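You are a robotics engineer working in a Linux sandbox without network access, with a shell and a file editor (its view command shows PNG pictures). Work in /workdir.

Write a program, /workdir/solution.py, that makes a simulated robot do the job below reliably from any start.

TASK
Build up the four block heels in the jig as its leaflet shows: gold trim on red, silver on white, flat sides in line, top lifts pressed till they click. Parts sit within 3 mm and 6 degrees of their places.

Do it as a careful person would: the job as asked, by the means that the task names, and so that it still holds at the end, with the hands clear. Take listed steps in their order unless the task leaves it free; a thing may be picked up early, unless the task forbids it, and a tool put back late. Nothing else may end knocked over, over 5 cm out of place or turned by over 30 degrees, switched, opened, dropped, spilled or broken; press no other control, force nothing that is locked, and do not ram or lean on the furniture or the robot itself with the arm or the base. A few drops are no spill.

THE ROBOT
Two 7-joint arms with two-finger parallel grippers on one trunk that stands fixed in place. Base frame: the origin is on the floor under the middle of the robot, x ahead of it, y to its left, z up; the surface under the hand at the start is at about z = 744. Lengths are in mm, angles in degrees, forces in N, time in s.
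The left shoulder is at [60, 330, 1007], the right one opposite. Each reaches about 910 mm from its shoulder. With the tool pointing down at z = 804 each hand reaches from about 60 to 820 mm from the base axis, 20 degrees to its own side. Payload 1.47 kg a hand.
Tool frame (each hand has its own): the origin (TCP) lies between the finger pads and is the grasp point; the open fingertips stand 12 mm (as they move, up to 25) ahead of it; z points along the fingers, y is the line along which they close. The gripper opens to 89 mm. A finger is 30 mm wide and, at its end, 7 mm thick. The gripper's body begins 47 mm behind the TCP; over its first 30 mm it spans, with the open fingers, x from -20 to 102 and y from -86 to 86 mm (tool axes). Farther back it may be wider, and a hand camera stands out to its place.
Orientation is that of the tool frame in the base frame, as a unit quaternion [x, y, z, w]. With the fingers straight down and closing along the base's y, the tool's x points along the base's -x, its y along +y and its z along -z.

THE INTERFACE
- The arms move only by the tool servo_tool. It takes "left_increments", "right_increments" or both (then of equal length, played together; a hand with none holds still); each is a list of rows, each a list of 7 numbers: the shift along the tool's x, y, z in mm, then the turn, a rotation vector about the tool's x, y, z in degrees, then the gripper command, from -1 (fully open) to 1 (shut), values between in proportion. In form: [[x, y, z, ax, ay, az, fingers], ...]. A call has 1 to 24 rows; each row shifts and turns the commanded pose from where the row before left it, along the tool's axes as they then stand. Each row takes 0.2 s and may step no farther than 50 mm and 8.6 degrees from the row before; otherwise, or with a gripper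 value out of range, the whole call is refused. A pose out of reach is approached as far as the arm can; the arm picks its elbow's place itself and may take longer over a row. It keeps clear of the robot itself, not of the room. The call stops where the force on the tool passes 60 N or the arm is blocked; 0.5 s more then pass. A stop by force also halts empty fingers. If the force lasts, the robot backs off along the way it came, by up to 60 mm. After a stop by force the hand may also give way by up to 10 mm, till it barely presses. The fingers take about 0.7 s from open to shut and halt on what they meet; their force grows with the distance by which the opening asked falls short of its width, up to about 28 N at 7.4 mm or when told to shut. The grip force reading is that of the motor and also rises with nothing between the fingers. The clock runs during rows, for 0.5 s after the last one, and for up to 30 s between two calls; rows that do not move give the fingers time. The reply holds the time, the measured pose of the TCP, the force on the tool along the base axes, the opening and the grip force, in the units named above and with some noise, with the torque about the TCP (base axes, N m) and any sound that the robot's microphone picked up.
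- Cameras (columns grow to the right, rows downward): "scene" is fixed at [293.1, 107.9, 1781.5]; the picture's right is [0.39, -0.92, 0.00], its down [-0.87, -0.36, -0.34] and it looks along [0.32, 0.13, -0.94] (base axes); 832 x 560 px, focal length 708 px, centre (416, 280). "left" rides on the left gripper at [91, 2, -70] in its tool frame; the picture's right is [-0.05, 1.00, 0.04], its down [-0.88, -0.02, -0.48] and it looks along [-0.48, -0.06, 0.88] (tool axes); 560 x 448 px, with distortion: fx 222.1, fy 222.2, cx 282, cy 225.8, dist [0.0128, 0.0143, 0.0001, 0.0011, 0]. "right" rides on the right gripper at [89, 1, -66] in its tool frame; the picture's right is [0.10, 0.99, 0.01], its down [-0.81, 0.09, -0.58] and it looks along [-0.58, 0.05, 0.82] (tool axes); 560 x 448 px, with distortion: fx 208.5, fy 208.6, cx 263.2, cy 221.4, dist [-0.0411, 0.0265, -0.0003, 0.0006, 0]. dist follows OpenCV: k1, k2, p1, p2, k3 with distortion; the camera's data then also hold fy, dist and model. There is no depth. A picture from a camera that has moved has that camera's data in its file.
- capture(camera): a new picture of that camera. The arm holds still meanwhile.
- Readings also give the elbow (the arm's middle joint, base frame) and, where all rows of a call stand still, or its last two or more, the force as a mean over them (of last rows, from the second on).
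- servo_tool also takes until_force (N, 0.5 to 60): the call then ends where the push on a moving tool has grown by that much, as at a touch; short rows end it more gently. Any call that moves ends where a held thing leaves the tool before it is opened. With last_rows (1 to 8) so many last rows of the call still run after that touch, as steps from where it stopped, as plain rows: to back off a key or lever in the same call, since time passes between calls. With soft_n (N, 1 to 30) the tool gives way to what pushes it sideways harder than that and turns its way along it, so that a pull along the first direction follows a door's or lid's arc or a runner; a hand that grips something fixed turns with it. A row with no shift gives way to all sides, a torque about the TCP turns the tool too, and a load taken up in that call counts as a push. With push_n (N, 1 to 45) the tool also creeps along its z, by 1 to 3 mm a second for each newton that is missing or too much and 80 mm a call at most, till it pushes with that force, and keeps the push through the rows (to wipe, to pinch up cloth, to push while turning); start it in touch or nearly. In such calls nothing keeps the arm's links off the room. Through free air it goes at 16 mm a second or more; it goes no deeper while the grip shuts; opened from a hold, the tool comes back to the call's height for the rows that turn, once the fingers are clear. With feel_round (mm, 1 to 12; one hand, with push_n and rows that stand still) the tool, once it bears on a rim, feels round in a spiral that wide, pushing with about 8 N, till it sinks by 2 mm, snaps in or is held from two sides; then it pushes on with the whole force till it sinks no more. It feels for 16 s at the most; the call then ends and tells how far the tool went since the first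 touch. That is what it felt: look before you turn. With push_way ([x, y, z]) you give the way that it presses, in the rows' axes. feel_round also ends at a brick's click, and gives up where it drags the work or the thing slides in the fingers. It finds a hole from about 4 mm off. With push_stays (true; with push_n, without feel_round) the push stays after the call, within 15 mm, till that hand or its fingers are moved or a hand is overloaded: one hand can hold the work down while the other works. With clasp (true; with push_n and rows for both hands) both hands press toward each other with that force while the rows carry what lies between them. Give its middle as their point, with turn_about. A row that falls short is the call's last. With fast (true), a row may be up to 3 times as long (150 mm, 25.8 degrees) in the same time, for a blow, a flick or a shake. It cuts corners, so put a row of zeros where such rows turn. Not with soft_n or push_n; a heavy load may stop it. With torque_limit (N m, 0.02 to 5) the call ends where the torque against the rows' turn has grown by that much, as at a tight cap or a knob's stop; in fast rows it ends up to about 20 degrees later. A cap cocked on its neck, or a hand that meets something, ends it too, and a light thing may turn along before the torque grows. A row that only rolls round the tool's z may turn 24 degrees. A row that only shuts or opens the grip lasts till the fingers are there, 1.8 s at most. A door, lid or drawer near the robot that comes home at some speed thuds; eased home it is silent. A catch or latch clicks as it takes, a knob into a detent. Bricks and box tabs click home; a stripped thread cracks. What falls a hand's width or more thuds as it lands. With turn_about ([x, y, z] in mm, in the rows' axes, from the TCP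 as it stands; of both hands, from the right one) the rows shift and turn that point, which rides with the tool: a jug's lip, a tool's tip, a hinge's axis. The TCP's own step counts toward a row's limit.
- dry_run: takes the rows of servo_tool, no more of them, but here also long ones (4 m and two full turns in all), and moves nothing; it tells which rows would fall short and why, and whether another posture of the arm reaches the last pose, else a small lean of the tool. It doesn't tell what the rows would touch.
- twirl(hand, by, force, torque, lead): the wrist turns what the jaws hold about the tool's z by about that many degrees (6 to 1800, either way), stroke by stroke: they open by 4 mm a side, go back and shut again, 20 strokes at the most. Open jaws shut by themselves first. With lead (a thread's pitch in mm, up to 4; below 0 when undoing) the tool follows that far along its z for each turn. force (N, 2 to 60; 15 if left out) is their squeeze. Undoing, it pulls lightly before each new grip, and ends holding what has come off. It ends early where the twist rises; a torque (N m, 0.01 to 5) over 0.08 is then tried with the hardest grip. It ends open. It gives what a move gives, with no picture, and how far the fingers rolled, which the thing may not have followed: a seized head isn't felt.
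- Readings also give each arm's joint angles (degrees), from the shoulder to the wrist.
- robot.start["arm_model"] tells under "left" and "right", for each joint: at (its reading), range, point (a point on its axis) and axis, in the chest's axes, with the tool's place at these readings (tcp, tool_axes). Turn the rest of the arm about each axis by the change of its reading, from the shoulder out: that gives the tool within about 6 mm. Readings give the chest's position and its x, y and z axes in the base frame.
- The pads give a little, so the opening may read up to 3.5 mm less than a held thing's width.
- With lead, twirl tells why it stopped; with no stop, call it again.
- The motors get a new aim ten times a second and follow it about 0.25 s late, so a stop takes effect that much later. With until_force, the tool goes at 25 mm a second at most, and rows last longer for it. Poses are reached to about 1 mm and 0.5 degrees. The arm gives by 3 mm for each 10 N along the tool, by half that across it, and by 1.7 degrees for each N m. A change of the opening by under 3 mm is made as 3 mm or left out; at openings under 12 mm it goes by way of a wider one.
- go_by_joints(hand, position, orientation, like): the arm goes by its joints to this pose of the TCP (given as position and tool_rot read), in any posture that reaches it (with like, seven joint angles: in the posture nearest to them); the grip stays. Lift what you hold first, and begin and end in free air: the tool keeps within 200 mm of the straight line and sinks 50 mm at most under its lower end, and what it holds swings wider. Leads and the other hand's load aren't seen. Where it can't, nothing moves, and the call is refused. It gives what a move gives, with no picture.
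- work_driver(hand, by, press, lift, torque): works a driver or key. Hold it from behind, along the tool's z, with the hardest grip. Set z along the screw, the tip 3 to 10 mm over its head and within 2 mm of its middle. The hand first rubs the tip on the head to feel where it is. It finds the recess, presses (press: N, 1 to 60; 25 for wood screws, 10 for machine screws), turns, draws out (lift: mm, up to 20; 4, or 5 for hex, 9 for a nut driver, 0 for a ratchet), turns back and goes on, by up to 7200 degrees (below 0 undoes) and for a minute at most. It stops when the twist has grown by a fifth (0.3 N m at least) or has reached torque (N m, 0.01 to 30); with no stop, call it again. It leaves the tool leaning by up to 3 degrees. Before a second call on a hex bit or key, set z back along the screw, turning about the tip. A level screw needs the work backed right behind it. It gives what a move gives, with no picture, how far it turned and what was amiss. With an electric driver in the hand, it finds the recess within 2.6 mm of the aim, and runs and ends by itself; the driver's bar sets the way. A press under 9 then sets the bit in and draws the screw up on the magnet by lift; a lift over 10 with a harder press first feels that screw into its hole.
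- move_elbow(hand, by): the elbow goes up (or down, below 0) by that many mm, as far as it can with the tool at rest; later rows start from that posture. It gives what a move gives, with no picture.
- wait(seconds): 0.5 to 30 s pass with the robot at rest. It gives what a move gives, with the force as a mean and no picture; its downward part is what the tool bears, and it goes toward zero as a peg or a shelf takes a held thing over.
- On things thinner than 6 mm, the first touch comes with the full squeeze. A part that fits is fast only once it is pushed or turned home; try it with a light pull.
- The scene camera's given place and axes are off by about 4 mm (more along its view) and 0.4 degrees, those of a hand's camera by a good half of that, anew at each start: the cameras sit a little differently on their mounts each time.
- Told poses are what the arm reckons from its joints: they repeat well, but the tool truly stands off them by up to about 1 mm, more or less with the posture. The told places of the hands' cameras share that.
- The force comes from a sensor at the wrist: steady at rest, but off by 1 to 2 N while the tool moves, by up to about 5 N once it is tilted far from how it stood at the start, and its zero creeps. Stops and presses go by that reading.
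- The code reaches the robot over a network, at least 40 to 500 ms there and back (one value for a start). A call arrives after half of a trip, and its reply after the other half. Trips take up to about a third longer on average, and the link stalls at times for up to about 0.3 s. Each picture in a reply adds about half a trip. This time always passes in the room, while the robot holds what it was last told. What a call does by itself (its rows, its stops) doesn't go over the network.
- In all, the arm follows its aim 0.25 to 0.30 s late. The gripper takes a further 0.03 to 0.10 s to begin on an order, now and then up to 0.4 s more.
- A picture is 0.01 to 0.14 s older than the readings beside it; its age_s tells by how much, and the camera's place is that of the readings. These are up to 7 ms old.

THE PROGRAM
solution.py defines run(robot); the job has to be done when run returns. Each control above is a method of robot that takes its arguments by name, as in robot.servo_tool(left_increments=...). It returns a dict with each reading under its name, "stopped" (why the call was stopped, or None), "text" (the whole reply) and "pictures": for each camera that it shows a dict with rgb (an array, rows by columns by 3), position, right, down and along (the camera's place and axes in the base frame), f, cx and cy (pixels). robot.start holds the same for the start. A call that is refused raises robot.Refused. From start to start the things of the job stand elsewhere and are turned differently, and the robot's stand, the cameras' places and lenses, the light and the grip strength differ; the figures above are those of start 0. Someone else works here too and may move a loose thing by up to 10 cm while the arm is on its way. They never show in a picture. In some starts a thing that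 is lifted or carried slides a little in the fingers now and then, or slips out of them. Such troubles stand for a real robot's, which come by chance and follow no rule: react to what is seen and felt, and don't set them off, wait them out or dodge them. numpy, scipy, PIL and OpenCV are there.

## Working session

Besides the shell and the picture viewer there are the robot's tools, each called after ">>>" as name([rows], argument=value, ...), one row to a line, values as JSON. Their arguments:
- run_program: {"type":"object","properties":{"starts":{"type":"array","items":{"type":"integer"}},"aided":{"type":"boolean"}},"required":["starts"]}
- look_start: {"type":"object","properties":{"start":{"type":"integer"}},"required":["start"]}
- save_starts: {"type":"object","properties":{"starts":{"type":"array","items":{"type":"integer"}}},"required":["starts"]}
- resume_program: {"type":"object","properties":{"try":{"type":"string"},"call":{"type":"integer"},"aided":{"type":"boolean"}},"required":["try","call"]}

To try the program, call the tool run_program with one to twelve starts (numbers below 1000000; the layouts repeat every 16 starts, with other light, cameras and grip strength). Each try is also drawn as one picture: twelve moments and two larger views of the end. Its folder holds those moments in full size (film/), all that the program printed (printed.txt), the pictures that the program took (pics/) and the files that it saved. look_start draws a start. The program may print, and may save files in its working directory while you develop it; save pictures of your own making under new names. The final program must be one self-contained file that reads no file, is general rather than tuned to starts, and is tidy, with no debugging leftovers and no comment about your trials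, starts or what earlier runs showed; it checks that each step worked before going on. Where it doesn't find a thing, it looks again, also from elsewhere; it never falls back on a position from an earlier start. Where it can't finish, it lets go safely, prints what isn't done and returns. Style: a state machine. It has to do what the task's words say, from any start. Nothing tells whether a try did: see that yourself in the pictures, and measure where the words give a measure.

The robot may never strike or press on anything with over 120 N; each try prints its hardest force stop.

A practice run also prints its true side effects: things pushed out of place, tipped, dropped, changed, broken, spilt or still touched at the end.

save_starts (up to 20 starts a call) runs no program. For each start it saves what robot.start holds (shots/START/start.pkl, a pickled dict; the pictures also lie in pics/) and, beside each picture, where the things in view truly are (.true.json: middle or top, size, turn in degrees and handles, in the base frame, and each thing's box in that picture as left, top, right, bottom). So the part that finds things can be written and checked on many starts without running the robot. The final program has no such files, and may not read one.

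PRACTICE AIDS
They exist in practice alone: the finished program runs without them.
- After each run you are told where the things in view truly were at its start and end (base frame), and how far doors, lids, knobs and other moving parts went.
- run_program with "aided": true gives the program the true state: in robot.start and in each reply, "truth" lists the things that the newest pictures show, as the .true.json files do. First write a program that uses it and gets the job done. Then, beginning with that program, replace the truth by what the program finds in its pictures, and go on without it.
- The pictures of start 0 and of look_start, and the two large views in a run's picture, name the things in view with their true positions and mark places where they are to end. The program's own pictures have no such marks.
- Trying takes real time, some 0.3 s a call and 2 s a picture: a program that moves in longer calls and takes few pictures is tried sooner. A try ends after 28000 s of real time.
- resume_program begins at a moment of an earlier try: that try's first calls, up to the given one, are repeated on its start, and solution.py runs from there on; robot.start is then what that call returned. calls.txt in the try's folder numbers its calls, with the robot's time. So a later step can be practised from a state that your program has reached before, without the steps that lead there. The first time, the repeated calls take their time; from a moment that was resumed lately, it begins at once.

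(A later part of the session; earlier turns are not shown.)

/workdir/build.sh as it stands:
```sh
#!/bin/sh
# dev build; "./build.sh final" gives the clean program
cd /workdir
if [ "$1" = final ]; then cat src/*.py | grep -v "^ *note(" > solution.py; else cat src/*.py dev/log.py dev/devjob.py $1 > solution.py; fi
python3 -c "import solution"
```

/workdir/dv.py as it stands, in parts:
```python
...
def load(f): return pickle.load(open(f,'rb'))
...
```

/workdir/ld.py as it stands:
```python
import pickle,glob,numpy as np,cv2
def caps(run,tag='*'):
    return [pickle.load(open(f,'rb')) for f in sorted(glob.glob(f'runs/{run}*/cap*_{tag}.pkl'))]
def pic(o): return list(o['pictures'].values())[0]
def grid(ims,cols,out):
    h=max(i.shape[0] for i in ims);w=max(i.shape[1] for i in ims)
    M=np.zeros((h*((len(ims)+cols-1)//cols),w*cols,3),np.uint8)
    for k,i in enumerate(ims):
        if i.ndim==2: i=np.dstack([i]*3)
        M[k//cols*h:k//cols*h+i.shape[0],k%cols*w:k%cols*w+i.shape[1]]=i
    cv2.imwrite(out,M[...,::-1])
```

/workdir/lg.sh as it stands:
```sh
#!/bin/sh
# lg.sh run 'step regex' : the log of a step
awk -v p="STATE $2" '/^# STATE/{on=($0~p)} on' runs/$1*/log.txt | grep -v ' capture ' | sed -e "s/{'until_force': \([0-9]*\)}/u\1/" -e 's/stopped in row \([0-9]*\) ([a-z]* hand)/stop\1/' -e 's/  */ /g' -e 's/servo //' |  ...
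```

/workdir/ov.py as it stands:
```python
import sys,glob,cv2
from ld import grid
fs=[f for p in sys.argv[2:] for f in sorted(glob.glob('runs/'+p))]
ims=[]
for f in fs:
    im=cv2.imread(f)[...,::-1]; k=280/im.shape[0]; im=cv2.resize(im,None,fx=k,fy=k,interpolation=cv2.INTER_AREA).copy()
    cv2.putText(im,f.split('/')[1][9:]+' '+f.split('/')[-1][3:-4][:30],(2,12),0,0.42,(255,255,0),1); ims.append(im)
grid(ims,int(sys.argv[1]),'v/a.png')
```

>>> run_program(starts=[101,107,108,62,63,64,65,66,67,72], aided=true)

```text
start 101: the program ran to its end; ended at 966 s after 622 calls; force stops 0; side effects: none; picture: runs/035_start101/film.png
truly, at the start (base frame, mm): keeper bar middle [707.0, -72.0, 743.0], turned -98.0 degrees; red block heel middle [514.0, -232.0, 759.0], turned -106.0 degrees; steel heel tube middle [704.0, 249.0, 759.0], turned 160.0 degrees; gold trim plate middle [756.0, -306.0, 741.0], turned -172.0 degrees; red block heel middle [434.0, 73.0, 759.0], turned 72.0 degrees; steel heel tube middle [722.0, 224.0, 759.0], turned -146.0 degrees; gold trim plate middle [768.0, 342.0, 741.0], turned -42.0 degrees; white block heel middle [521.0, 266.0, 759.0], turned -57.0 degrees; steel heel tube middle [739.0, 199.0, 759.0], turned 168.0 degrees; silver trim plate middle [535.0, 360.0, 741.0], turned -121.0 degrees; white block heel middle [423.0, -139.0, 759.0], turned -172.0 degrees; steel heel tube middle [757.0, 174.0, 759.0], turned -108.0 degrees; silver trim plate middle [539.0, -348.0, 741.0], turned 64.0 degrees; top lift middle [666.0, 294.0, 745.0], turned 107.0 degrees; top lift middle [495.0, -53.0, 745.0], turned 29.0 degrees; top lift middle [659.0, -279.0, 745.0], turned 149.0 degrees
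truly, at the end (base frame, mm): keeper bar middle [593.0, 19.0, 755.0], turned -92.0 degrees; red block heel middle [625.0, 52.0, 770.0], turned -92.0 degrees; gold trim plate middle [627.0, 52.0, 796.0], turned -92.0 degrees; red block heel middle [629.0, 122.0, 770.0], turned -92.0 degrees; steel heel tube middle [626.0, 52.0, 782.0], turned -139.0 degrees; gold trim plate middle [629.0, 122.0, 796.0], turned -92.0 degrees; white block heel middle [624.0, -17.0, 770.0], turned -91.0 degrees; steel heel tube middle [625.0, -17.0, 782.0], turned 119.0 degrees; silver trim plate middle [625.0, -17.0, 796.0], turned -91.0 degrees; white block heel middle [621.0, -86.0, 770.0], turned -92.0 degrees; silver trim plate middle [622.0, -86.0, 796.0], turned -95.0 degrees; top lift middle [629.0, 122.0, 798.0], turned -92.0 degrees; top lift middle [626.0, 52.0, 798.0], turned -93.0 degrees; top lift middle [622.0, -86.0, 798.0], turned -89.0 degrees; top lift middle [625.0, -17.0, 798.0], turned -92.0 degrees; spare glue bottle middle [339.0, 483.0, 823.0], turned -36.0 degrees
All four heels are built up.

start 107: the program ran to its end; ended at 1402 s after 702 calls; force stops 0; side effects: none; picture: runs/035_start107/film.png
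truly, at the start (base frame, mm): keeper bar middle [653.0, 373.0, 753.0], turned -89.0 degrees; red block heel middle [725.0, 687.0, 768.0], turned -127.0 degrees; steel heel tube middle [736.0, 535.0, 769.0], turned -173.0 degrees; gold trim plate middle [365.0, 669.0, 750.0], turned -150.0 degrees; red block heel middle [346.0, 481.0, 768.0], turned -132.0 degrees; steel heel tube middle [729.0, 504.0, 769.0], turned 2.0 degrees; gold trim plate middle [606.0, 155.0, 750.0], turned -116.0 degrees; white block heel middle [440.0, 399.0, 768.0], turned -96.0 degrees; steel heel tube middle [722.0, 474.0, 769.0], turned -135.0 degrees; silver trim plate middle [760.0, -5.0, 750.0], turned 180.0 degrees; white block heel middle [576.0, 102.0, 768.0], turned 69.0 degrees; steel heel tube middle [715.0, 443.0, 769.0], turned -132.0 degrees; silver trim plate middle [484.0, 608.0, 750.0], turned -95.0 degrees; top lift middle [543.0, 716.0, 755.0], turned -111.0 degrees; top lift middle [675.0, 154.0, 755.0], turned -121.0 degrees; top lift middle [435.0, 197.0, 755.0], turned 4.0 degrees
truly, at the end (base frame, mm): keeper bar middle [532.0, 362.0, 764.0], turned 95.0 degrees; red block heel middle [557.0, 470.0, 780.0], turned -85.0 degrees; gold trim plate middle [557.0, 469.0, 806.0], turned -86.0 degrees; red block heel middle [563.0, 400.0, 780.0], turned -85.0 degrees; gold trim plate middle [564.0, 399.0, 806.0], turned -85.0 degrees; white block heel middle [569.0, 329.0, 780.0], turned -85.0 degrees; silver trim plate middle [577.0, 258.0, 806.0], turned -85.0 degrees; white block heel middle [575.0, 258.0, 780.0], turned -85.0 degrees; silver trim plate middle [570.0, 329.0, 806.0], turned -85.0 degrees; top lift middle [557.0, 470.0, 809.0], turned -87.0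 degrees; top lift middle [576.0, 258.0, 809.0], turned -85.0 degrees; top lift middle [570.0, 329.0, 809.0], turned -86.0 degrees; top lift middle [564.0, 400.0, 809.0], turned -85.0 degrees
trim 2: the part is not where it was
lift 4: the part did not come along
lift 4: the left arm was stopped on its way: stopped (left hand): the held thing left the tool; the commanded pose is now the measured one
All four heels are built up.

start 108: the program ran to its end; ended at 967 s after 640 calls; force stops 0; side effects: none; picture: runs/035_start108/film.png
truly, at the start (base frame, mm): keeper bar middle [714.0, 74.0, 746.0], turned -86.0 degrees; red block heel middle [714.0, 337.0, 762.0], turned -45.0 degrees; steel heel tube middle [765.0, 209.0, 762.0], turned 93.0 degrees; gold trim plate middle [410.0, 214.0, 744.0], turned -125.0 degrees; red block heel middle [816.0, 298.0, 762.0], turned 92.0 degrees; steel heel tube middle [772.0, 179.0, 762.0], turned 143.0 degrees; gold trim plate middle [506.0, 108.0, 744.0], turned 107.0 degrees; white block heel middle [464.0, 43.0, 762.0], turned 94.0 degrees; steel heel tube middle [779.0, 148.0, 762.0], turned -155.0 degrees; silver trim plate middle [471.0, -130.0, 744.0], turned -130.0 degrees; white block heel middle [602.0, -201.0, 762.0], turned 33.0 degrees; steel heel tube middle [786.0, 117.0, 762.0], turned 134.0 degrees; silver trim plate middle [379.0, 74.0, 744.0], turned -33.0 degrees; top lift middle [700.0, -191.0, 748.0], turned 171.0 degrees; top lift middle [463.0, 149.0, 748.0], turned 120.0 degrees; top lift middle [538.0, -86.0, 748.0], turned -104.0 degrees
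truly, at the end (base frame, mm): keeper bar middle [586.0, 54.0, 758.0], turned -92.0 degrees; red block heel middle [624.0, 160.0, 774.0], turned -92.0 degrees; gold trim plate middle [624.0, 160.0, 800.0], turned -91.0 degrees; red block heel middle [620.0, 88.0, 774.0], turned -92.0 degrees; gold trim plate middle [620.0, 89.0, 800.0], turned -93.0 degrees; white block heel middle [619.0, 17.0, 774.0], turned -92.0 degrees; silver trim plate middle [615.0, -55.0, 800.0], turned -94.0 degrees; white block heel middle [615.0, -54.0, 774.0], turned -94.0 degrees; steel heel tube middle [615.0, -54.0, 786.0], turned 117.0 degrees; silver trim plate middle [619.0, 17.0, 800.0], turned -92.0 degrees; top lift middle [615.0, -54.0, 802.0], turned -92.0 degrees; top lift middle [624.0, 160.0, 802.0], turned -95.0 degrees; top lift middle [620.0, 88.0, 802.0], turned -94.0 degrees; top lift middle [619.0, 17.0, 802.0], turned -93.0 degrees
All four heels are built up.

start 62: the program ran to its end; ended at 1120 s after 646 calls; force stops 0; side effects: none; picture: runs/035_start62/film.png
truly, at the start (base frame, mm): keeper bar middle [662.0, 236.0, 754.0], turned -97.0 degrees; red block heel middle [473.0, 518.0, 770.0], turned 113.0 degrees; steel heel tube middle [747.0, 325.0, 770.0], turned 104.0 degrees; gold trim plate middle [794.0, 517.0, 752.0], turned 101.0 degrees; red block heel middle [394.0, 359.0, 770.0], turned 32.0 degrees; steel heel tube middle [747.0, 294.0, 770.0], turned 22.0 degrees; gold trim plate middle [557.0, -132.0, 752.0], turned 122.0 degrees; white block heel middle [568.0, -58.0, 770.0], turned -25.0 degrees; steel heel tube middle [747.0, 263.0, 770.0], turned -46.0 degrees; silver trim plate middle [639.0, 479.0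, 752.0], turned -109.0 degrees; white block heel middle [345.0, 173.0, 770.0], turned 122.0 degrees; steel heel tube middle [748.0, 232.0, 770.0], turned -11.0 degrees; silver trim plate middle [661.0, -223.0, 752.0], turned -112.0 degrees; top lift middle [754.0, 415.0, 756.0], turned 0.0 degrees; top lift middle [744.0, 102.0, 763.0], turned -119.0 degrees; top lift middle [625.0, -19.0, 756.0], turned -5.0 degrees
truly, at the end (base frame, mm): keeper bar middle [533.0, 179.0, 766.0], turned -92.0 degrees; red block heel middle [569.0, 284.0, 781.0], turned -91.0 degrees; gold trim plate middle [570.0, 283.0, 807.0], turned -92.0 degrees; red block heel middle [567.0, 213.0, 781.0], turned -91.0 degrees; gold trim plate middle [567.0, 213.0, 807.0], turned -91.0 degrees; white block heel middle [561.0, 72.0, 781.0], turned -92.0 degrees; silver trim plate middle [565.0, 143.0, 807.0], turned -95.0 degrees; white block heel middle [565.0, 143.0, 781.0], turned -91.0 degrees; silver trim plate middle [562.0, 72.0, 807.0], turned -92.0 degrees; top lift middle [570.0, 284.0, 810.0], turned -92.0 degrees; top lift middle [562.0, 72.0, 810.0], turned -92.0 degrees; top lift middle [567.0, 213.0, 810.0], turned -93.0 degrees; top lift middle [565.0, 143.0, 810.0], turned -91.0 degrees; spare glue bottle middle [364.0, 629.0, 834.0], turned -124.0 degrees; clamp nut middle [446.0, 662.0, 757.0], turned -99.0 degrees
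All four heels are built up.

start 63: the program ran to its end; ended at 1367 s after 767 calls; force stops 0; side effects: none; picture: runs/035_start63/film.png
truly, at the start (base frame, mm): keeper bar middle [785.0, -78.0, 747.0], turned -82.0 degrees; red block heel middle [602.0, 244.0, 762.0], turned -66.0 degrees; steel heel tube middle [791.0, 260.0, 763.0], turned 145.0 degrees; gold trim plate middle [780.0, 391.0, 744.0], turned 169.0 degrees; red block heel middle [568.0, -82.0, 762.0], turned 141.0 degrees; steel heel tube middle [775.0, 233.0, 763.0], turned -119.0 degrees; gold trim plate middle [572.0, 114.0, 744.0], turned 129.0 degrees; white block heel middle [664.0, -289.0, 762.0], turned 12.0 degrees; steel heel tube middle [759.0, 207.0, 763.0], turned -121.0 degrees; silver trim plate middle [404.0, -219.0, 744.0], turned -43.0 degrees; white block heel middle [432.0, 104.0, 762.0], turned -131.0 degrees; steel heel tube middle [742.0, 180.0, 763.0], turned 15.0 degrees; silver trim plate middle [644.0, -402.0, 744.0], turned 152.0 degrees; top lift middle [695.0, -230.0, 749.0], turned -19.0 degrees; top lift middle [479.0, -181.0, 749.0], turned -91.0 degrees; top lift middle [767.0, -291.0, 749.0], turned -64.0 degrees
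truly, at the end (base frame, mm): keeper bar middle [642.0, -2.0, 759.0], turned -87.0 degrees; red block heel middle [670.0, 105.0, 774.0], turned -87.0 degrees; gold trim plate middle [671.0, 105.0, 800.0], turned -87.0 degrees; red block heel middle [673.0, 35.0, 774.0], turned -87.0 degrees; gold trim plate middle [674.0, 35.0, 800.0], turned -87.0 degrees; white block heel middle [679.0, -106.0, 774.0], turned -88.0 degrees; steel heel tube middle [677.0, -35.0, 786.0], turned -114.0 degrees; silver trim plate middle [677.0, -36.0, 800.0], turned -87.0 degrees; white block heel middle [676.0, -36.0, 774.0], turned -88.0 degrees; steel heel tube middle [680.0, -106.0, 786.0], turned 3.0 degrees; silver trim plate middle [680.0, -106.0, 800.0], turned -87.0 degrees; top lift middle [677.0, -36.0, 802.0], turned -87.0 degrees; top lift middle [671.0, 105.0, 802.0], turned -88.0 degrees; top lift middle [680.0, -106.0, 802.0], turned -88.0 degrees; top lift middle [674.0, 35.0, 802.0], turned -87.0 degrees
lift 3: the part is not where it was
All four heels are built up.

start 64: the program ran to its end; ended at 973 s after 563 calls; force stops 0; side effects: none; picture: runs/035_start64/film.png
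truly, at the start (base frame, mm): keeper bar middle [670.0, 244.0, 751.0], turned 92.0 degrees; red block heel middle [482.0, 646.0, 766.0], turned -3.0 degrees; steel heel tube middle [717.0, 430.0, 766.0], turned 80.0 degrees; gold trim plate middle [592.0, 77.0, 748.0], turned -15.0 degrees; red block heel middle [411.0, 283.0, 766.0], turned -102.0 degrees; steel heel tube middle [720.0, 399.0, 766.0], turned 62.0 degrees; gold trim plate middle [621.0, 546.0, 748.0], turned -161.0 degrees; white block heel middle [747.0, -125.0, 766.0], turned 95.0 degrees; steel heel tube middle [723.0, 368.0, 766.0], turned 82.0 degrees; silver trim plate middle [715.0, 562.0, 748.0], turned -31.0 degrees; white block heel middle [761.0, -49.0, 766.0], turned 6.0 degrees; steel heel tube middle [725.0, 337.0, 766.0], turned -107.0 degrees; silver trim plate middle [660.0, 6.0, 748.0], turned -119.0 degrees; top lift middle [766.0, 250.0, 760.0], turned -93.0 degrees; top lift middle [506.0, 245.0, 753.0], turned 5.0 degrees; top lift middle [394.0, 95.0, 753.0], turned -8.0 degrees
truly, at the end (base frame, mm): keeper bar middle [566.0, 263.0, 762.0], turned 92.0 degrees; red block heel middle [594.0, 370.0, 778.0], turned -88.0 degrees; gold trim plate middle [597.0, 300.0, 804.0], turned -88.0 degrees; red block heel middle [597.0, 300.0, 778.0], turned -88.0 degrees; gold trim plate middle [595.0, 369.0, 804.0], turned -88.0 degrees; white block heel middle [601.0, 160.0, 778.0], turned -87.0 degrees; silver trim plate middle [599.0, 230.0, 804.0], turned -88.0 degrees; white block heel middle [599.0, 230.0, 778.0], turned -88.0 degrees; silver trim plate middle [601.0, 160.0, 804.0], turned -87.0 degrees; top lift middle [595.0, 370.0, 806.0], turned -88.0 degrees; top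 lift middle [597.0, 300.0, 806.0], turned -88.0 degrees; top lift middle [599.0, 230.0, 806.0], turned -88.0 degrees; top lift middle [602.0, 160.0, 806.0], turned -88.0 degrees; glue bottle middle [290.0, 540.0, 830.0], turned 130.0 degrees; spare glue bottle middle [432.0, 490.0, 830.0], turned -148.0 degrees; clamp nut middle [449.0, 708.0, 753.0], turned -108.0 degrees
All four heels are built up.

start 65: the program ran to its end; ended at 1072 s after 478 calls; force stops 0; side effects: none; picture: runs/035_start65/film.png
truly, at the start (base frame, mm): keeper bar middle [661.0, 298.0, 753.0], turned -91.0 degrees; red block heel middle [545.0, -122.0, 770.0], turned -97.0 degrees; steel heel tube middle [726.0, 441.0, 770.0], turned 177.0 degrees; gold trim plate middle [443.0, 229.0, 751.0], turned 165.0 degrees; red block heel middle [589.0, 554.0, 770.0], turned -60.0 degrees; steel heel tube middle [726.0, 408.0, 770.0], turned -51.0 degrees; gold trim plate middle [486.0, 63.0, 751.0], turned -88.0 degrees; white block heel middle [435.0, -20.0, 770.0], turned -154.0 degrees; steel heel tube middle [726.0, 374.0, 770.0], turned 131.0 degrees; silver trim plate middle [718.0, -17.0, 751.0], turned 23.0 degrees; white block heel middle [425.0, 512.0, 770.0], turned -16.0 degrees; steel heel tube middle [726.0, 340.0, 770.0], turned 115.0 degrees; silver trim plate middle [465.0, 367.0, 751.0], turned -27.0 degrees; top lift middle [738.0, 529.0, 755.0], turned 146.0 degrees; top lift middle [585.0, 443.0, 755.0], turned -149.0 degrees; top lift middle [616.0, 15.0, 755.0], turned 103.0 degrees
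truly, at the end (base frame, mm): keeper bar middle [552.0, 230.0, 766.0], turned 92.0 degrees; red block heel middle [586.0, 269.0, 783.0], turned -89.0 degrees; steel heel tube middle [584.0, 344.0, 796.0], turned -173.0 degrees; gold trim plate middle [443.0, 229.0, 751.0], turned 165.0 degrees; red block heel middle [584.0, 344.0, 783.0], turned -90.0 degrees; steel heel tube middle [586.0, 269.0, 796.0], turned -36.0 degrees; gold trim plate middle [486.0, 63.0, 751.0], turned -88.0 degrees; white block heel middle [590.0, 118.0, 783.0], turned -88.0 degrees; steel heel tube middle [607.0, 209.0, 786.0], turned 136.0 degrees; silver trim plate middle [718.0, -17.0, 751.0], turned 23.0 degrees; white block heel middle [587.0, 194.0, 783.0], turned -89.0 degrees; steel heel tube middle [588.0, 194.0, 796.0], turned 49.0 degrees; silver trim plate middle [465.0, 367.0, 751.0], turned -27.0 degrees; top lift middle [738.0, 529.0, 755.0], turned 146.0 degrees; top lift middle [585.0, 443.0, 755.0], turned -149.0 degrees; top lift middle [616.0, 15.0, 755.0], turned 103.0 degrees
keeper: the part is not where it was
tube 3: the left arm was stopped on its way: stopped (left hand): the held thing left the tool; the commanded pose is now the measured one
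tube 4: no hand can get at the part
tube 4: the part is not where it was
tube 4: the part is not where it was
tube 4: the fingers did not get the part
tube 4: the part is not where it was
tube 4: the part is not where it was
tube 4: the part is not where it was
tube 4: the part is not where it was
tube 4: the part is not where it was
tube 4: no hand can get at the part
Not done: tube 4, trim 1, trim 2, trim 3, trim 4, lift 1, lift 2, lift 3, lift 4

start 66: the program ran to its end; ended at 1441 s after 719 calls; force stops 0; side effects: none; picture: runs/035_start66/film.png
truly, at the start (base frame, mm): keeper bar middle [718.0, 169.0, 738.0], turned -72.0 degrees; red block heel middle [492.0, 416.0, 755.0], turned -85.0 degrees; steel heel tube middle [751.0, 334.0, 755.0], turned 37.0 degrees; gold trim plate middle [618.0, -236.0, 735.0], turned -41.0 degrees; red block heel middle [658.0, 385.0, 755.0], turned 4.0 degrees; steel heel tube middle [756.0, 301.0, 755.0], turned 18.0 degrees; gold trim plate middle [721.0, -92.0, 735.0], turned -162.0 degrees; white block heel middle [804.0, -247.0, 755.0], turned 10.0 degrees; steel heel tube middle [761.0, 267.0, 755.0], turned -114.0 degrees; silver trim plate middle [815.0, 405.0, 735.0], turned 112.0 degrees; white block heel middle [502.0, -181.0, 755.0], turned -176.0 degrees; steel heel tube middle [766.0, 233.0, 755.0], turned -122.0 degrees; silver trim plate middle [433.0, 144.0, 735.0], turned 110.0 degrees; top lift middle [535.0, 128.0, 740.0], turned 0.0 degrees; top lift middle [816.0, 109.0, 748.0], turned -103.0 degrees; top lift middle [452.0, 34.0, 740.0], turned -115.0 degrees
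truly, at the end (base frame, mm): keeper bar middle [590.0, 121.0, 751.0], turned -82.0 degrees; red block heel middle [609.0, 241.0, 768.0], turned -82.0 degrees; gold trim plate middle [620.0, 164.0, 796.0], turned -83.0 degrees; red block heel middle [619.0, 164.0, 768.0], turned -82.0 degrees; gold trim plate middle [609.0, 240.0, 796.0], turned -82.0 degrees; white block heel middle [641.0, 11.0, 768.0], turned -82.0 degrees; silver trim plate middle [631.0, 87.0, 796.0], turned -77.0 degrees; white block heel middle [630.0, 87.0, 768.0], turned -87.0 degrees; steel heel tube middle [642.0, 11.0, 781.0], turned -121.0 degrees; silver trim plate middle [642.0, 11.0, 796.0], turned -82.0 degrees; top lift middle [610.0, 241.0, 799.0], turned -84.0 degrees; top lift middle [620.0, 164.0, 799.0], turned -82.0 degrees; top lift middle [631.0, 87.0, 799.0], turned -83.0 degrees; top lift middle [642.0, 11.0, 799.0], turned -82.0 degrees; clamp nut middle [404.0, 599.0, 741.0], turned -107.0 degrees
heel 3: the left arm was stopped on its way: stopped (left hand): the held thing left the tool; the commanded pose is now the measured one
heel 4: the right arm was stopped on its way: stopped (right hand): the held thing left the tool; the commanded pose is now the measured one
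heel 4: the part did not come along
All four heels are built up.

start 67: the program ran to its end; ended at 1206 s after 714 calls; force stops 0; side effects: none; picture: runs/035_start67/film.png
truly, at the start (base frame, mm): keeper bar middle [702.0, 8.0, 750.0], turned -76.0 degrees; red block heel middle [550.0, -211.0, 767.0], turned -24.0 degrees; steel heel tube middle [677.0, 330.0, 767.0], turned 57.0 degrees; gold trim plate middle [689.0, 405.0, 748.0], turned -68.0 degrees; red block heel middle [597.0, 424.0, 767.0], turned 107.0 degrees; steel heel tube middle [683.0, 298.0, 767.0], turned -44.0 degrees; gold trim plate middle [436.0, 420.0, 748.0], turned -145.0 degrees; white block heel middle [513.0, 289.0, 767.0], turned 127.0 degrees; steel heel tube middle [689.0, 265.0, 767.0], turned 118.0 degrees; silver trim plate middle [438.0, -131.0, 748.0], turned -82.0 degrees; white block heel middle [591.0, -328.0, 767.0], turned -13.0 degrees; steel heel tube middle [694.0, 232.0, 767.0], turned 3.0 degrees; silver trim plate middle [645.0, -159.0, 748.0], turned 54.0 degrees; top lift middle [453.0, -4.0, 752.0], turned 69.0 degrees; top lift middle [681.0, -310.0, 752.0], turned 137.0 degrees; top lift middle [509.0, 180.0, 752.0], turned 115.0 degrees
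truly, at the end (base frame, mm): keeper bar middle [567.0, 79.0, 763.0], turned -86.0 degrees; red block heel middle [598.0, 118.0, 779.0], turned -86.0 degrees; gold trim plate middle [598.0, 119.0, 807.0], turned -86.0 degrees; red block heel middle [595.0, 193.0, 779.0], turned -86.0 degrees; gold trim plate middle [595.0, 192.0, 807.0], turned -88.0 degrees; white block heel middle [605.0, 43.0, 779.0], turned -86.0 degrees; steel heel tube middle [605.0, 43.0, 792.0], turned 170.0 degrees; silver trim plate middle [606.0, 43.0, 807.0], turned -83.0 degrees; white block heel middle [608.0, -30.0, 779.0], turned -87.0 degrees; steel heel tube middle [609.0, -30.0, 792.0], turned -35.0 degrees; silver trim plate middle [609.0, -31.0, 807.0], turned -85.0 degrees; top lift middle [598.0, 119.0, 809.0], turned -87.0 degrees; top lift middle [608.0, -30.0, 809.0], turned -86.0 degrees; top lift middle [595.0, 193.0, 809.0], turned -86.0 degrees; top lift middle [606.0, 43.0, 809.0], turned -88.0 degrees
lift 1: the part has slipped
lift 1: the part has slipped
lift 1: the part has slipped
All four heels are built up.

start 72: the program ran to its end; ended at 1202 s after 630 calls; force stops 0; side effects: none; picture: runs/035_start72/film.png
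truly, at the start (base frame, mm): keeper bar middle [686.0, 99.0, 738.0], turned -85.0 degrees; red block heel middle [476.0, -267.0, 755.0], turned -164.0 degrees; steel heel tube middle [747.0, 319.0, 755.0], turned -77.0 degrees; gold trim plate middle [805.0, 348.0, 735.0], turned 82.0 degrees; red block heel middle [463.0, 207.0, 755.0], turned 166.0 degrees; steel heel tube middle [754.0, 286.0, 755.0], turned -46.0 degrees; gold trim plate middle [614.0, -173.0, 735.0], turned -158.0 degrees; white block heel middle [488.0, -111.0, 755.0], turned -25.0 degrees; steel heel tube middle [762.0, 253.0, 755.0], turned 23.0 degrees; silver trim plate middle [724.0, -185.0, 735.0], turned -154.0 degrees; white block heel middle [373.0, 315.0, 755.0], turned -29.0 degrees; steel heel tube middle [770.0, 220.0, 755.0], turned 120.0 degrees; silver trim plate middle [704.0, 458.0, 735.0], turned 41.0 degrees; top lift middle [457.0, 89.0, 740.0], turned -21.0 degrees; top lift middle [787.0, 72.0, 748.0], turned 138.0 degrees; top lift middle [776.0, -247.0, 740.0], turned -66.0 degrees
truly, at the end (base frame, mm): keeper bar middle [577.0, 98.0, 751.0], turned -83.0 degrees; red block heel middle [608.0, 139.0, 768.0], turned -83.0 degrees; gold trim plate middle [599.0, 215.0, 796.0], turned -84.0 degrees; red block heel middle [599.0, 215.0, 768.0], turned -84.0 degrees; gold trim plate middle [609.0, 139.0, 796.0], turned -83.0 degrees; white block heel middle [626.0, -12.0, 768.0], turned -83.0 degrees; silver trim plate middle [627.0, -12.0, 796.0], turned -87.0 degrees; white block heel middle [618.0, 63.0, 768.0], turned -82.0 degrees; silver trim plate middle [618.0, 63.0, 796.0], turned -86.0 degrees; top lift middle [599.0, 215.0, 798.0], turned -83.0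 degrees; top lift middle [609.0, 139.0, 798.0], turned -82.0 degrees; top lift middle [627.0, -12.0, 798.0], turned -84.0 degrees; top lift middle [618.0, 63.0, 798.0], turned -84.0 degrees; spare glue bottle middle [381.0, 482.0, 817.0], turned 139.0 degrees; clamp nut middle [419.0, 602.0, 740.0], turned -86.0 degrees
All four heels are built up.
```

```bash
cd /workdir; grep -H TWIST runs/035*/log.txt | sed 's/runs.035_start//; s/.log.txt:# ! TWIST//' | tr '\n' ';'; echo; python3 -m dev.bystate 035; python3 -m dev.yawtrack 035 | sed 's/runs\///; s/-check//g' | cut -c1-300
```

```text
101 False;107 False;108 False;62 False;63 True;64 False;65 False;66 False;67 True;72 True;
('heel', 'keep', 'insert') 40 2 4@035_101:173 -3@035_62:174
('heel', 'keep', 'press') 40 0 
('heel', 'lift', 'insert') 144 2 
('heel', 'lift', 'press') 144 0 
('heel', 'lift', 'straighten') 116 1 -5@035_66:613
('heel', 'trim', 'insert') 144 0 
('heel', 'trim', 'press') 4 0 
('heel', 'tube', 'insert') 156 5 3@035_101:237 -4@035_101:264 3@035_107:206
('heel', 'tube', 'press') 4 0 
('lift', 'lift', 'insert') 48 0 
('lift', 'lift', 'press') 77 0 -3@035_108:438
('lift', 'lift', 'straighten') 64 2 -3@035_101:545 3@035_101:560 -6@035_108:416 7@035_63:434 -9@035_63:449 -7@035_63:542 7@035_63:557 -4@035_63:644 4@035_63:659 6@035_63:735 -5@035_63:750 -19@035_66:613 16@035_66:632 5@035_67:428 -6@035_67:441 7@035_67:504 -5@035_67:519 -11@035_67:689 3@035_72:422
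('trim', 'lift', 'insert') 144 4 5@035_101:524 -12@035_62:501 -3@035_63:413 20@035_66:589
('trim', 'lift', 'press') 144 0 
('trim', 'lift', 'straighten') 116 1 -6@035_101:545 8@035_62:522 11@035_63:434 -8@035_63:542 -4@035_63:644 8@035_63:735 -16@035_66:613 8@035_67:428 7@035_67:504 -6@035_67:582 -10@035_67:689 3@035_72:422 7@035_72:496
('trim', 'trim', 'insert') 54 0 
('trim', 'trim', 'press') 2 0 
035_start101 [3] 1@trim1; [3] -1@trim2; [3] 1@trim2; [3] -1@trim3-approach; [3] 1@trim3-approach; [3] -1@trim3-approach; [3] 1@trim3-approach; [3] -1@trim3-grip; [3] 1@trim3-grip; [3] -1@trim3; [3] 1@trim3; [0] 1@trim3; [3] -1@trim4-approach; [3] 1@trim4-approach; [3] -1@trim4-approach; [3] 1@trim4-
035_start107 [13] -1@trim1; [11] 2@trim2; [11] 0@trim2; [9] 0@trim3; [7] 0@trim4
035_start108 [5] 1@trim1; [3] -1@trim2; [0] 0@trim3; [-2] 0@trim4
035_start62 [8] 1@trim1; [6] 0@trim2; [4] 0@trim3; [2] -1@trim4; [8] -1@lift1; [4] -12@lift3; [4] -4@lift3; [4] -2@lift3; [4] -4@lift3
035_start63 [3] -8@trim1; [1] 9@trim2; [-1] 5@trim3; [-3] -8@trim4; [3] -11@lift1; [3] 0@lift1; [1] 0@lift2; [-1] 1@lift3; [-3] 1@lift4
035_start64 [11] 1@trim1; [9] 1@trim2; [7] 1@trim3; [5] 0@trim4
035_start65 
035_start66 [7] 0@trim1; [5] 0@trim2; [3] 1@trim3; [0] 0@trim4; [3] 23@lift3; [3] 12@lift3; [3] 10@lift3
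035_start67 [6] -7@trim1; [3] -7@trim2; [1] 9@trim3; [-1] 10@trim4; [6] -9@lift1; [6] -2@lift1; [3] 0@lift2; [1] 5@lift3; [1] 3@lift3; [-1] 1@lift4
035_start72 [6] -5@trim1; [4] -7@trim2; [2] -4@trim3; [0] -4@trim4; [6] -3@lift1; [6] 0@lift1; [4] 0@lift2
```

```bash
cd /workdir && ./lg.sh 035_start66 'lift 3' 150 | grep -v "^[0-9]" | sed -n '/carry_over/,$p' | grep -v "STATE.*\(check\|release\)" | head -50
```

```text
# STATE lift 3 carry_over call 580
# held lift share 0.71 moved [-0.4 0.13 -0.03] turned [-0. 2. 0.2] true-est [ 0.1 -0.2 1.6] yaw 0.2 tilt 1/2.3
# spot [0.85 1.45]
# STATE lift 3 insert call 582
# left 2.5263495700670546
# seen lift share 0.85 moved [-1.47 -1.5 0. ] turned [0. 0. 2.] true-est [ 0.9 -0. 1.8] yaw 0.0 tilt 0/0.1
# seen lift share 0.81 moved [-1.35 -1.32 0.01] turned [-0. 0. 1.6] true-est [ 0.8 -0.2 1.8] yaw 0.4 tilt 0/0.1
# seen lift share 0.82 moved [-0.14 -0.4 0.01] turned [ 0. -0. 0.5] true-est [0.9 0.2 1.8] yaw -0.1 tilt 0/0.1
# seen trim share 0.91 moved [-2.62 -1.64 0.01] turned [ 0. -0. 20.8] true-est [0.6 0.3 0.2] yaw -0.2 tilt 0/0.1
# error trim [-0.48 0.19 -8.67] 21.27682020240585
# STATE lift 3 straighten call 601
# ! straighten trim 21.3
# seen lift share 0.89 moved [ 0.97 -1.17 0. ] turned [0. 0. 1.4] true-est [ 0.8 -0.1 1.8] yaw 0.8 tilt 0/0.1
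# seen lift share 0.79 moved [-0.4 0.09 0.01] turned [ 0. -0. 0.3] true-est [ 1.2 -0.2 1.8] yaw 0.6 tilt 0/0.1
# seen trim share 0.68 moved [-0.68 -0.82 0.01] turned [-0. -0. -0.] true-est [1.3 0.6 0.2] yaw 5.1 tilt 0/0.1
# seen lift share 0.85 moved [-0.27 0.03 0. ] turned [-0. -0. 0.1] true-est [ 1.1 -0.1 1.8] yaw 0.5 tilt 0/0.1
# seen trim share 0.79 moved [-1.43 0.24 0. ] turned [-0. -0. 0.1] true-est [1.1 0.7 0.2] yaw 4.9 tilt 0/0.1
# seen lift share 0.82 moved [-0.41 -0.05 0. ] turned [ 0. -0. 0.1] true-est [ 1.2 -0. 1.8] yaw 0.4 tilt 0/0.1
# seen trim share 0.71 moved [-1.17 0.14 0.01] turned [-0. -0. -3.6] true-est [0.8 0.8 0.2] yaw 8.7 tilt 0/0.1
# error lift [ 0.33 -1.09 0.01] -17.279211844287232
# STATE lift 3 straighten call 620
# ! straighten lift -17.3
# seen lift share 0.80 moved [-0.68 0. 0. ] turned [-0. 0. -0.8] true-est [ 0.5 -0. 1.8] yaw -0.2 tilt 0/0.1
# seen lift share 0.91 moved [-0.09 0.03 0. ] turned [ 0. -0. -0.1] true-est [ 0.6 -0.1 1.8] yaw -0.1 tilt 0/0.1
# seen trim share 0.74 moved [-1.64 -0.06 0.01] turned [ 0. -0. -0.3] true-est [1.3 1. 0.2] yaw 5.3 tilt 0/0.1
# seen lift share 0.97 moved [-0.12 -0.12 0. ] turned [ 0. -0. 0.2] true-est [0.6 0.1 1.8] yaw -0.3 tilt 0/0.1
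# seen trim share 1.00 moved [-0.98 -0.23 0. ] turned [ 0. -0. -0.8] true-est [1.3 1.2 0.2] yaw 5.9 tilt 0/0.1
# error trim [-0.35 -1. -8.67] -0.8451342528244007
# error lift [-0.35 -0.99 0.01] -0.6457604382310007
# STATE lift 3 press call 637
# left 0.12056115116217825
# seen lift share 0.73 moved [ 0.82 0.28 -0. ] turned [-0. -0. 0.] true-est [-0.3 -0.3 0.8] yaw -0.3 tilt 0/0.1
# error lift [ 0.5 -0.84 0.01] -0.6210432607779756
# STATE lift 3 choose call 650
# cost 21.5
# PLAN lift 4 right [ 845.93 -130.2 740.33] t37>37 g0 lean 30 30 yaw -113 RELAY [ 718.49 -108.23 741.03]
```

```bash
cd /workdir && for a in "035_start66 581 589" "035_start62 492 501" "035_start101 515 524" "035_start66 602 612"; do set -- $a; awk -v a=$2 -v b=$3 '$1+0>=a && $1+0<=b' runs/$1/log.txt | grep -v capture | sed -e "s/{'until_force': \([0-9]*\)}/u\1/" -e 's/stopped in row \([0-9]*\) ([a-z]* hand)/stop\1/' -e 's/  */ /g' -e 's/servo //' | cut -c1-140; echo; done; ./lg.sh 035_start62 'lift 3' 150 | sed -n '/carry_over/,/check_line/p' | grep "^# \(held\|spot\|seen\)" | head -3;  ./lg.sh 035_start101 'lift 3' 150 | sed -n '/carry_over/,/check_line/p' | grep "^# \(held\|spot\|seen\)" | head -3; python3 ov.py 4 '035_start66/ov058[19]*' '035_start66/ov06[013]*trim*'
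```

```text
581 1176.5 go_by r p [635.8, 88.3, 866.9] F [-0.4, -0.1, 1.6] gap 35.3 28.1 
583 1179.2 r [-0.07 -1.54 20.27] u5 p [637.6, 90.7, 848.1] F [-0.8, -0.1, 1.3] gap 35.9 28.2 
584 1180.4 r [-0.37 0.14 2.98] u5 p [637.6, 90.8, 844.6] F [-0.7, 0.0, 1.3] gap 35.9 28.5 
585 1181.5 r [-0.38 0.19 2.98] u5 p [637.6, 90.8, 841.3] F [-0.3, -0.3, 1.1] gap 35.9 28.3 
586 1184.0 r [-1.2 0.17 11.07] u4 p [637.7, 90.2, 829.6] F [-0.8, -0.9, 1.3] gap 35.9 27.9 
587 1185.6 r [0. 0. 0.] p [637.6, 90.3, 830.2] F [-0.5, -0.5, 1.3] gap 44.1 0.1 
588 1187.3 r [ 3.57 0.11 -34.82] p [637.9, 90.1, 865.3] F [-0.3, -0.2, 1.4] gap 44.1 0.1 

492 859.0 l [ 21.44 0.43 -56.04] p [664.5, -105.4, 837.1] F [-0.3, -0.5, -0.4] gap 31.6 27.5 
493 860.9 go_by l p [564.8, 143.9, 878.6] F [0.1, 0.3, -0.3] gap 31.6 27.8 
495 863.5 l [ 6.93 -0.36 19.76] u5 p [565.5, 144.6, 857.2] F [0.0, 0.2, -0.5] gap 32.8 27.7 
496 864.5 l [0.79 0.16 2.89] u5 p [565.5, 144.5, 853.7] F [0.2, 0.1, -0.4] gap 32.8 27.7 
497 865.6 l [0.8 0.11 2.89] u5 p [565.0, 144.3, 850.9] F [-0.1, -0.4, -0.5] gap 32.8 28.0 
498 867.9 l [3.22 0.04 9.93] u4 p [565.5, 144.4, 840.3] F [-0.1, -0.3, -0.4] gap 32.8 27.6 
499 869.3 l [0. 0. 0.] p [565.7, 144.4, 840.5] F [0.2, -0.1, -0.2] gap 40.8 0.0 
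500 870.9 l [-10.31 -0.13 -33.45] p [565.5, 144.2, 876.0] F [-0.1, 0.1, -0.3] gap 40.8 0.0 

515 814.2 r [ 35.06 1.01 -48.68] p [789.8, -254.2, 827.6] F [-0.5, -0.4, -1.6] gap 31.2 27.4 
516 817.4 go_by r p [627.8, -17.0, 865.5] F [0.8, 0.1, -1.7] gap 31.2 27.2 
518 819.7 r [ 0.54 -0.15 21.09] u5 p [627.3, -17.1, 845.4] F [0.3, 0.0, -1.3] gap 32.5 28.0 
519 820.5 r [ 0.12 -0.08 3. ] u5 p [627.7, -17.2, 842.2] F [0.5, 0.3, -1.2] gap 32.5 27.6 
520 821.3 r [-0.08 -0.12 3.01] u5 p [627.2, -17.3, 839.5] F [0.5, 0.4, -1.2] gap 32.5 27.9 
521 823.4 r [ 0.49 -0.24 10.31] u4 p [626.9, -17.3, 828.3] F [0.0, 0.0, -1.6] gap 32.5 28.0 
522 824.6 r [0. 0. 0.] p [627.4, -17.1, 828.6] F [0.5, 0.2, -1.2] gap 40.3 0.1 
523 826.0 r [ -1.53 0.3 -34.97] p [626.9, -17.6, 863.7] F [0.2, 0.1, -1.8] gap 40.3 0.1 

602 1208.8 go_by r p [649.3, 87.7, 861.1] F [0.0, -0.3, 1.3] gap 44.1 0.1 
603 1211.5 go_by r p [634.4, 90.2, 858.2] F [-0.5, -0.2, 1.5] gap 44.1 0.0 
604 1212.8 r [0. 0. 0.] p [634.4, 90.2, 858.4] F [-0.5, 0.1, 1.5] gap 44.1 0.0 
605 1214.8 r [-3.06 0.02 21.79] u5 p [634.4, 90.3, 837.0] F [-0.5, -0.2, 1.4] gap 44.1 0.0 
606 1216.5 r [-1.67 -0.04 11.88] u5 p [634.4, 90.4, 824.1] F [-0.5, -0.3, 1.1] gap 44.1 0.1 
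607 1217.8 r [-0.79 -0. 5.44] u5 p [634.5, 90.4, 818.8] F [-0.1, -0.1, 1.4] gap 44.1 0.1 
608 1219.4 r [0. 0. 0.] p [634.5, 90.3, 819.1] F [-0.3, -0.1, 1.6] gap 39.3 28.2 
609 1220.5 r [0. 0. 0.] p [634.5, 90.3, 819.1] F [-0.4, -0.4, 1.4] gap 39.3 27.9 
610 1222.2 r [-0.09 1.68 -0.01] u5 p [635.4, 88.9, 819.4] F [-0.5, -0.2, 1.4] gap 39.3 28.3 
611 1223.8 r [0. 0. 0.] p [635.4, 89.0, 819.3] F [-0.4, -0.3, 1.3] gap 43.7 0.1 
612 1225.5 r [ 4.84 -0.16 -34.66] p [635.0, 89.1, 854.5] F [-0.4, -0.3, 1.2] gap 43.7 0.1 

# held lift share 0.76 moved [ 0.12 0.05 -0.01] turned [ 0. -0.1 0.1] true-est [ 2. 69.1 -38.2] yaw -1.4 tilt 0/0.3
# spot [1. 0.4]
# seen lift share 0.89 moved [-0.9 -0.61 0. ] turned [-0. 0. 5.7] true-est [ 1.9 69.7 1.4] yaw -7.1 tilt 0/0.0
# held lift share 0.75 moved [ 0.14 -0.13 0.02] turned [0. 0.3 0.2] true-est [-0.4 0.2 0.7] yaw -0.9 tilt 2/0.2
# spot [-0.35 0.1 ]
# seen lift share 0.79 moved [ 0.08 -0.75 0. ] turned [-0. 0. -0.7] true-est [-0.1 0.5 1.7] yaw 0.6 tilt 0/0.0
```

View /workdir/v/a.png

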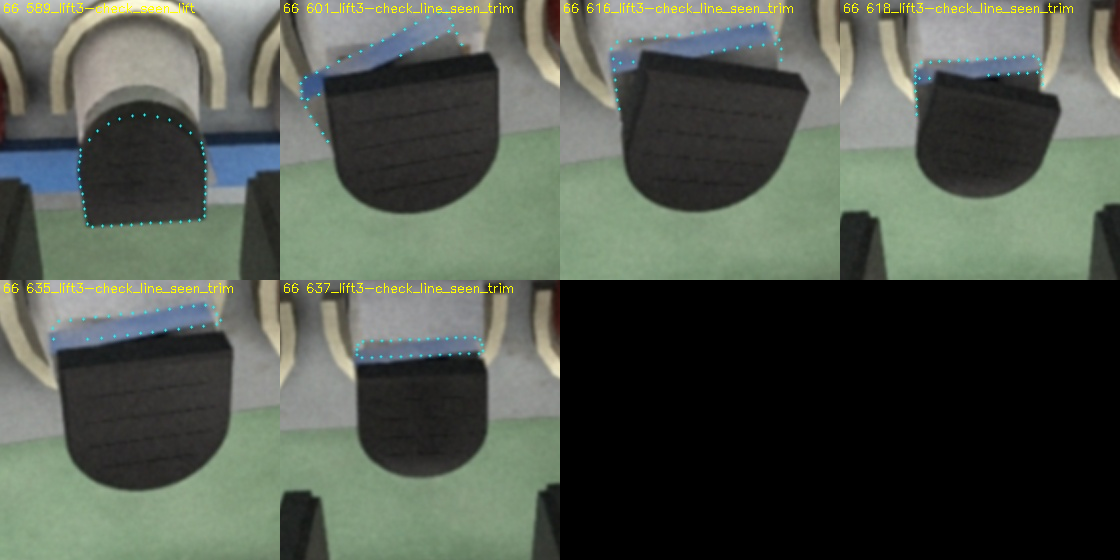

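```bash
cd /workdir && cat > solution.py <<'E'
import numpy as np
def run(robot):
    def show(tag,o):
        T=robot.capture(camera='right')['truth']
        print(tag,o['right_position'],o['right_force'],o['right_finger_gap'],[(t['name'].split()[-1][:4],t['centre'][:2],t['yaw'],t['tilt']) for t in T if abs(t['centre'][0]-631)<6 and abs(t['centre'][1]-87)<6])
    def go(d,n,g=1,**k):
        o=robot.servo_tool(right_increments=[[d[0]/n,d[1]/n,d[2]/n,0,0,0,g]]*n,**k); show('',o)
    show('',robot.start)
    go((-.3,.04,2.77),2,until_force=4)
    go((-.3,.04,2.77),2,until_force=4)
    go((-.6,.08,5.53),4,until_force=4)
    go((0,0,0),2,1-2*43.6/88.8)
    go((3.57,.11,-34.82),4,1-2*43.6/88.8)
E
```

```text
(no output)
```

>>> resume_program(try="035_start66", call=585, aided=true)

```text
start 66: the program ran to its end; ended at 1192 s after 11 calls; force stops 0; side effects: none; picture: runs/036_start66/film.png
truly, at the start (base frame, mm): keeper bar middle [718.0, 169.0, 738.0], turned -72.0 degrees; red block heel middle [492.0, 416.0, 755.0], turned -85.0 degrees; steel heel tube middle [751.0, 334.0, 755.0], turned 37.0 degrees; gold trim plate middle [618.0, -236.0, 735.0], turned -41.0 degrees; red block heel middle [658.0, 385.0, 755.0], turned 4.0 degrees; steel heel tube middle [756.0, 301.0, 755.0], turned 18.0 degrees; gold trim plate middle [721.0, -92.0, 735.0], turned -162.0 degrees; white block heel middle [804.0, -247.0, 755.0], turned 10.0 degrees; steel heel tube middle [761.0, 267.0, 755.0], turned -114.0 degrees; silver trim plate middle [815.0, 405.0, 735.0], turned 112.0 degrees; white block heel middle [502.0, -181.0, 755.0], turned -176.0 degrees; steel heel tube middle [766.0, 233.0, 755.0], turned -122.0 degrees; silver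 trim plate middle [433.0, 144.0, 735.0], turned 110.0 degrees; top lift middle [535.0, 128.0, 740.0], turned 0.0 degrees; top lift middle [816.0, 109.0, 748.0], turned -103.0 degrees; top lift middle [452.0, 34.0, 740.0], turned -115.0 degrees
truly, at the end (base frame, mm): keeper bar middle [591.0, 121.0, 751.0], turned -82.0 degrees; red block heel middle [609.0, 241.0, 768.0], turned -82.0 degrees; steel heel tube middle [610.0, 241.0, 781.0], turned 98.0 degrees; gold trim plate middle [620.0, 164.0, 796.0], turned -83.0 degrees; red block heel middle [619.0, 164.0, 768.0], turned -82.0 degrees; steel heel tube middle [620.0, 164.0, 781.0], turned 79.0 degrees; gold trim plate middle [609.0, 240.0, 796.0], turned -82.0 degrees; white block heel middle [642.0, 11.0, 768.0], turned -82.0 degrees; steel heel tube middle [631.0, 87.0, 781.0], turned -46.0 degrees; silver trim plate middle [631.0, 88.0, 796.0], turned -82.0 degrees; white block heel middle [630.0, 87.0, 768.0], turned -82.0 degrees; steel heel tube middle [643.0, 11.0, 781.0], turned -121.0 degrees; silver trim plate middle [643.0, 11.0, 796.0], turned -82.0 degrees; top lift middle [610.0, 241.0, 799.0], turned -84.0 degrees; top lift middle [620.0, 164.0, 799.0], turned -82.0 degrees; top lift middle [631.0, 87.0, 800.0], turned -83.0 degrees
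 [637.5, 90.7, 841.6] [-0.3, -0.3, 1.1] 35.9 [('tube', [632.0, 89.0], -48.0, 1), ('plat', [632.0, 89.0], -81.0, 0), ('heel', [631.0, 88.0], -82.0, 0), ('lift', [632.0, 90.0], -82.0, 2)]
 [638.2, 90.2, 838.7] [-0.5, -0.2, 1.1] 35.9 [('tube', [632.0, 89.0], -48.0, 1), ('plat', [632.0, 89.0], -81.0, 0), ('heel', [631.0, 88.0], -82.0, 0), ('lift', [633.0, 89.0], -82.0, 2)]
 [638.4, 90.4, 837.1] [-0.8, -0.4, 2.6] 35.9 [('tube', [632.0, 89.0], -48.0, 1), ('plat', [632.0, 89.0], -81.0, 0), ('heel', [631.0, 88.0], -82.0, 0), ('lift', [633.0, 89.0], -82.0, 2)]
 [638.5, 90.4, 837.0] [-0.8, -0.7, 0.9] 35.9 [('tube', [632.0, 89.0], -46.0, 2), ('plat', [632.0, 89.0], -82.0, 0), ('heel', [631.0, 88.0], -82.0, 0), ('lift', [633.0, 90.0], -82.0, 2)]
 [637.2, 90.1, 837.1] [-0.5, -0.2, 1.2] 44.1 [('tube', [631.0, 87.0], -46.0, 0), ('plat', [631.0, 88.0], -82.0, 0), ('heel', [630.0, 87.0], -82.0, 0), ('lift', [631.0, 87.0], -83.0, 0)]
 [637.9, 90.5, 871.6] [-0.6, -0.2, 1.1] 44.1 [('tube', [631.0, 87.0], -46.0, 0), ('plat', [631.0, 88.0], -82.0, 0), ('heel', [630.0, 87.0], -82.0, 0), ('lift', [631.0, 87.0], -83.0, 0)]
```

```bash
cd /workdir && ./build.sh final; python3 - <<'E'
import glob,pickle,numpy as np
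for run,p in (('035_start66',(631,87)),('035_start62',(565,143)),('035_start101',(625,-17))):
    last=None
    for f in sorted(glob.glob(f'runs/{run}/cap*')):
        T=pickle.load(open(f,'rb')).get('truth',[])
        s={t['name'].split()[-1][:4]:(*(np.array(t['centre'])-(*p,700)).astype(int),int(t['yaw']),t['tilt']) for t in T if abs(t['centre'][0]-p[0])<6 and abs(t['centre'][1]-p[1])<6 and t['centre'][2]<815}
        if s!=last and 'heel' in s and ('tube' in s or 'plat' not in s or 'lift' in s): print(f.split('/')[-1][3:-4].replace('right_','').replace('left_','')[:17],' '.join(f"{k} {','.join(map(str,v))}" for k,v in sorted(s.items()))); last=s
        if 'lift' in s: break
    print()
E
```

```text
0160_heel3-carry_ heel 0,2,114,-82,0
0168_heel3-check heel 0,1,68,-81,0
0347_tube3-check heel 0,1,68,-82,0 tube 1,2,81,-47,0
0443_trim3-check heel 0,1,68,-82,0 plat 1,2,96,-81,0 tube 1,2,81,-48,1
0589_lift3-check heel -1,1,68,-84,0 lift 0,1,100,-80,0 plat -1,1,96,-61,0 tube 0,1,81,-47,0

0116_heel3-check heel 0,0,82,-89,0
0127_heel3-check heel 1,0,82,-90,0
0248_tube3-check heel 1,0,82,-92,0 tube 2,0,93,16,0
0358_trim3-check heel 1,0,81,-92,0 plat 2,1,107,-92,0 tube 2,1,93,15,0
0501_lift3-check heel 1,0,81,-92,0 plat 1,-1,107,-104,0 tube 1,0,93,17,0
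0522_lift3-check heel 1,1,81,-92,0 plat 2,0,107,-96,0 tube 1,1,94,17,0
0537_lift3-check heel 1,0,81,-92,0 plat 1,0,107,-94,0 tube 1,1,93,18,0
0552_lift3-check heel 0,0,81,-92,0 plat 1,0,107,-95,0 tube 1,0,93,18,0
0572_lift3-check heel 0,0,81,-91,0 plat 0,0,107,-95,0 tube 0,1,93,18,0
0588_lift4-sweep heel 0,0,81,-91,0 lift 0,0,110,-91,0 plat 0,0,107,-95,0 tube 0,1,93,18,0

0123_heel3-check heel 0,1,70,-92,0
0173_keeper-check heel -1,0,70,-88,0
0264_tube3-check heel 0,1,70,-92,0 tube 0,1,82,118,0
0269_tube4-approa heel 0,1,70,-92,0
0278_tube4-carry_ heel 0,1,70,-92,0 tube 0,1,82,118,0
0288_trim1-approa heel 0,1,70,-92,0
0298_trim1-carry_ heel 0,1,70,-92,0 tube 0,1,82,118,0
0354_trim3-check heel 0,1,70,-92,0 plat 0,1,96,-91,0 tube 0,1,82,118,0
0524_lift3-check heel -1,0,70,-91,0 lift 0,0,99,-92,0 plat -1,0,96,-86,0 tube 0,0,82,120,0
```

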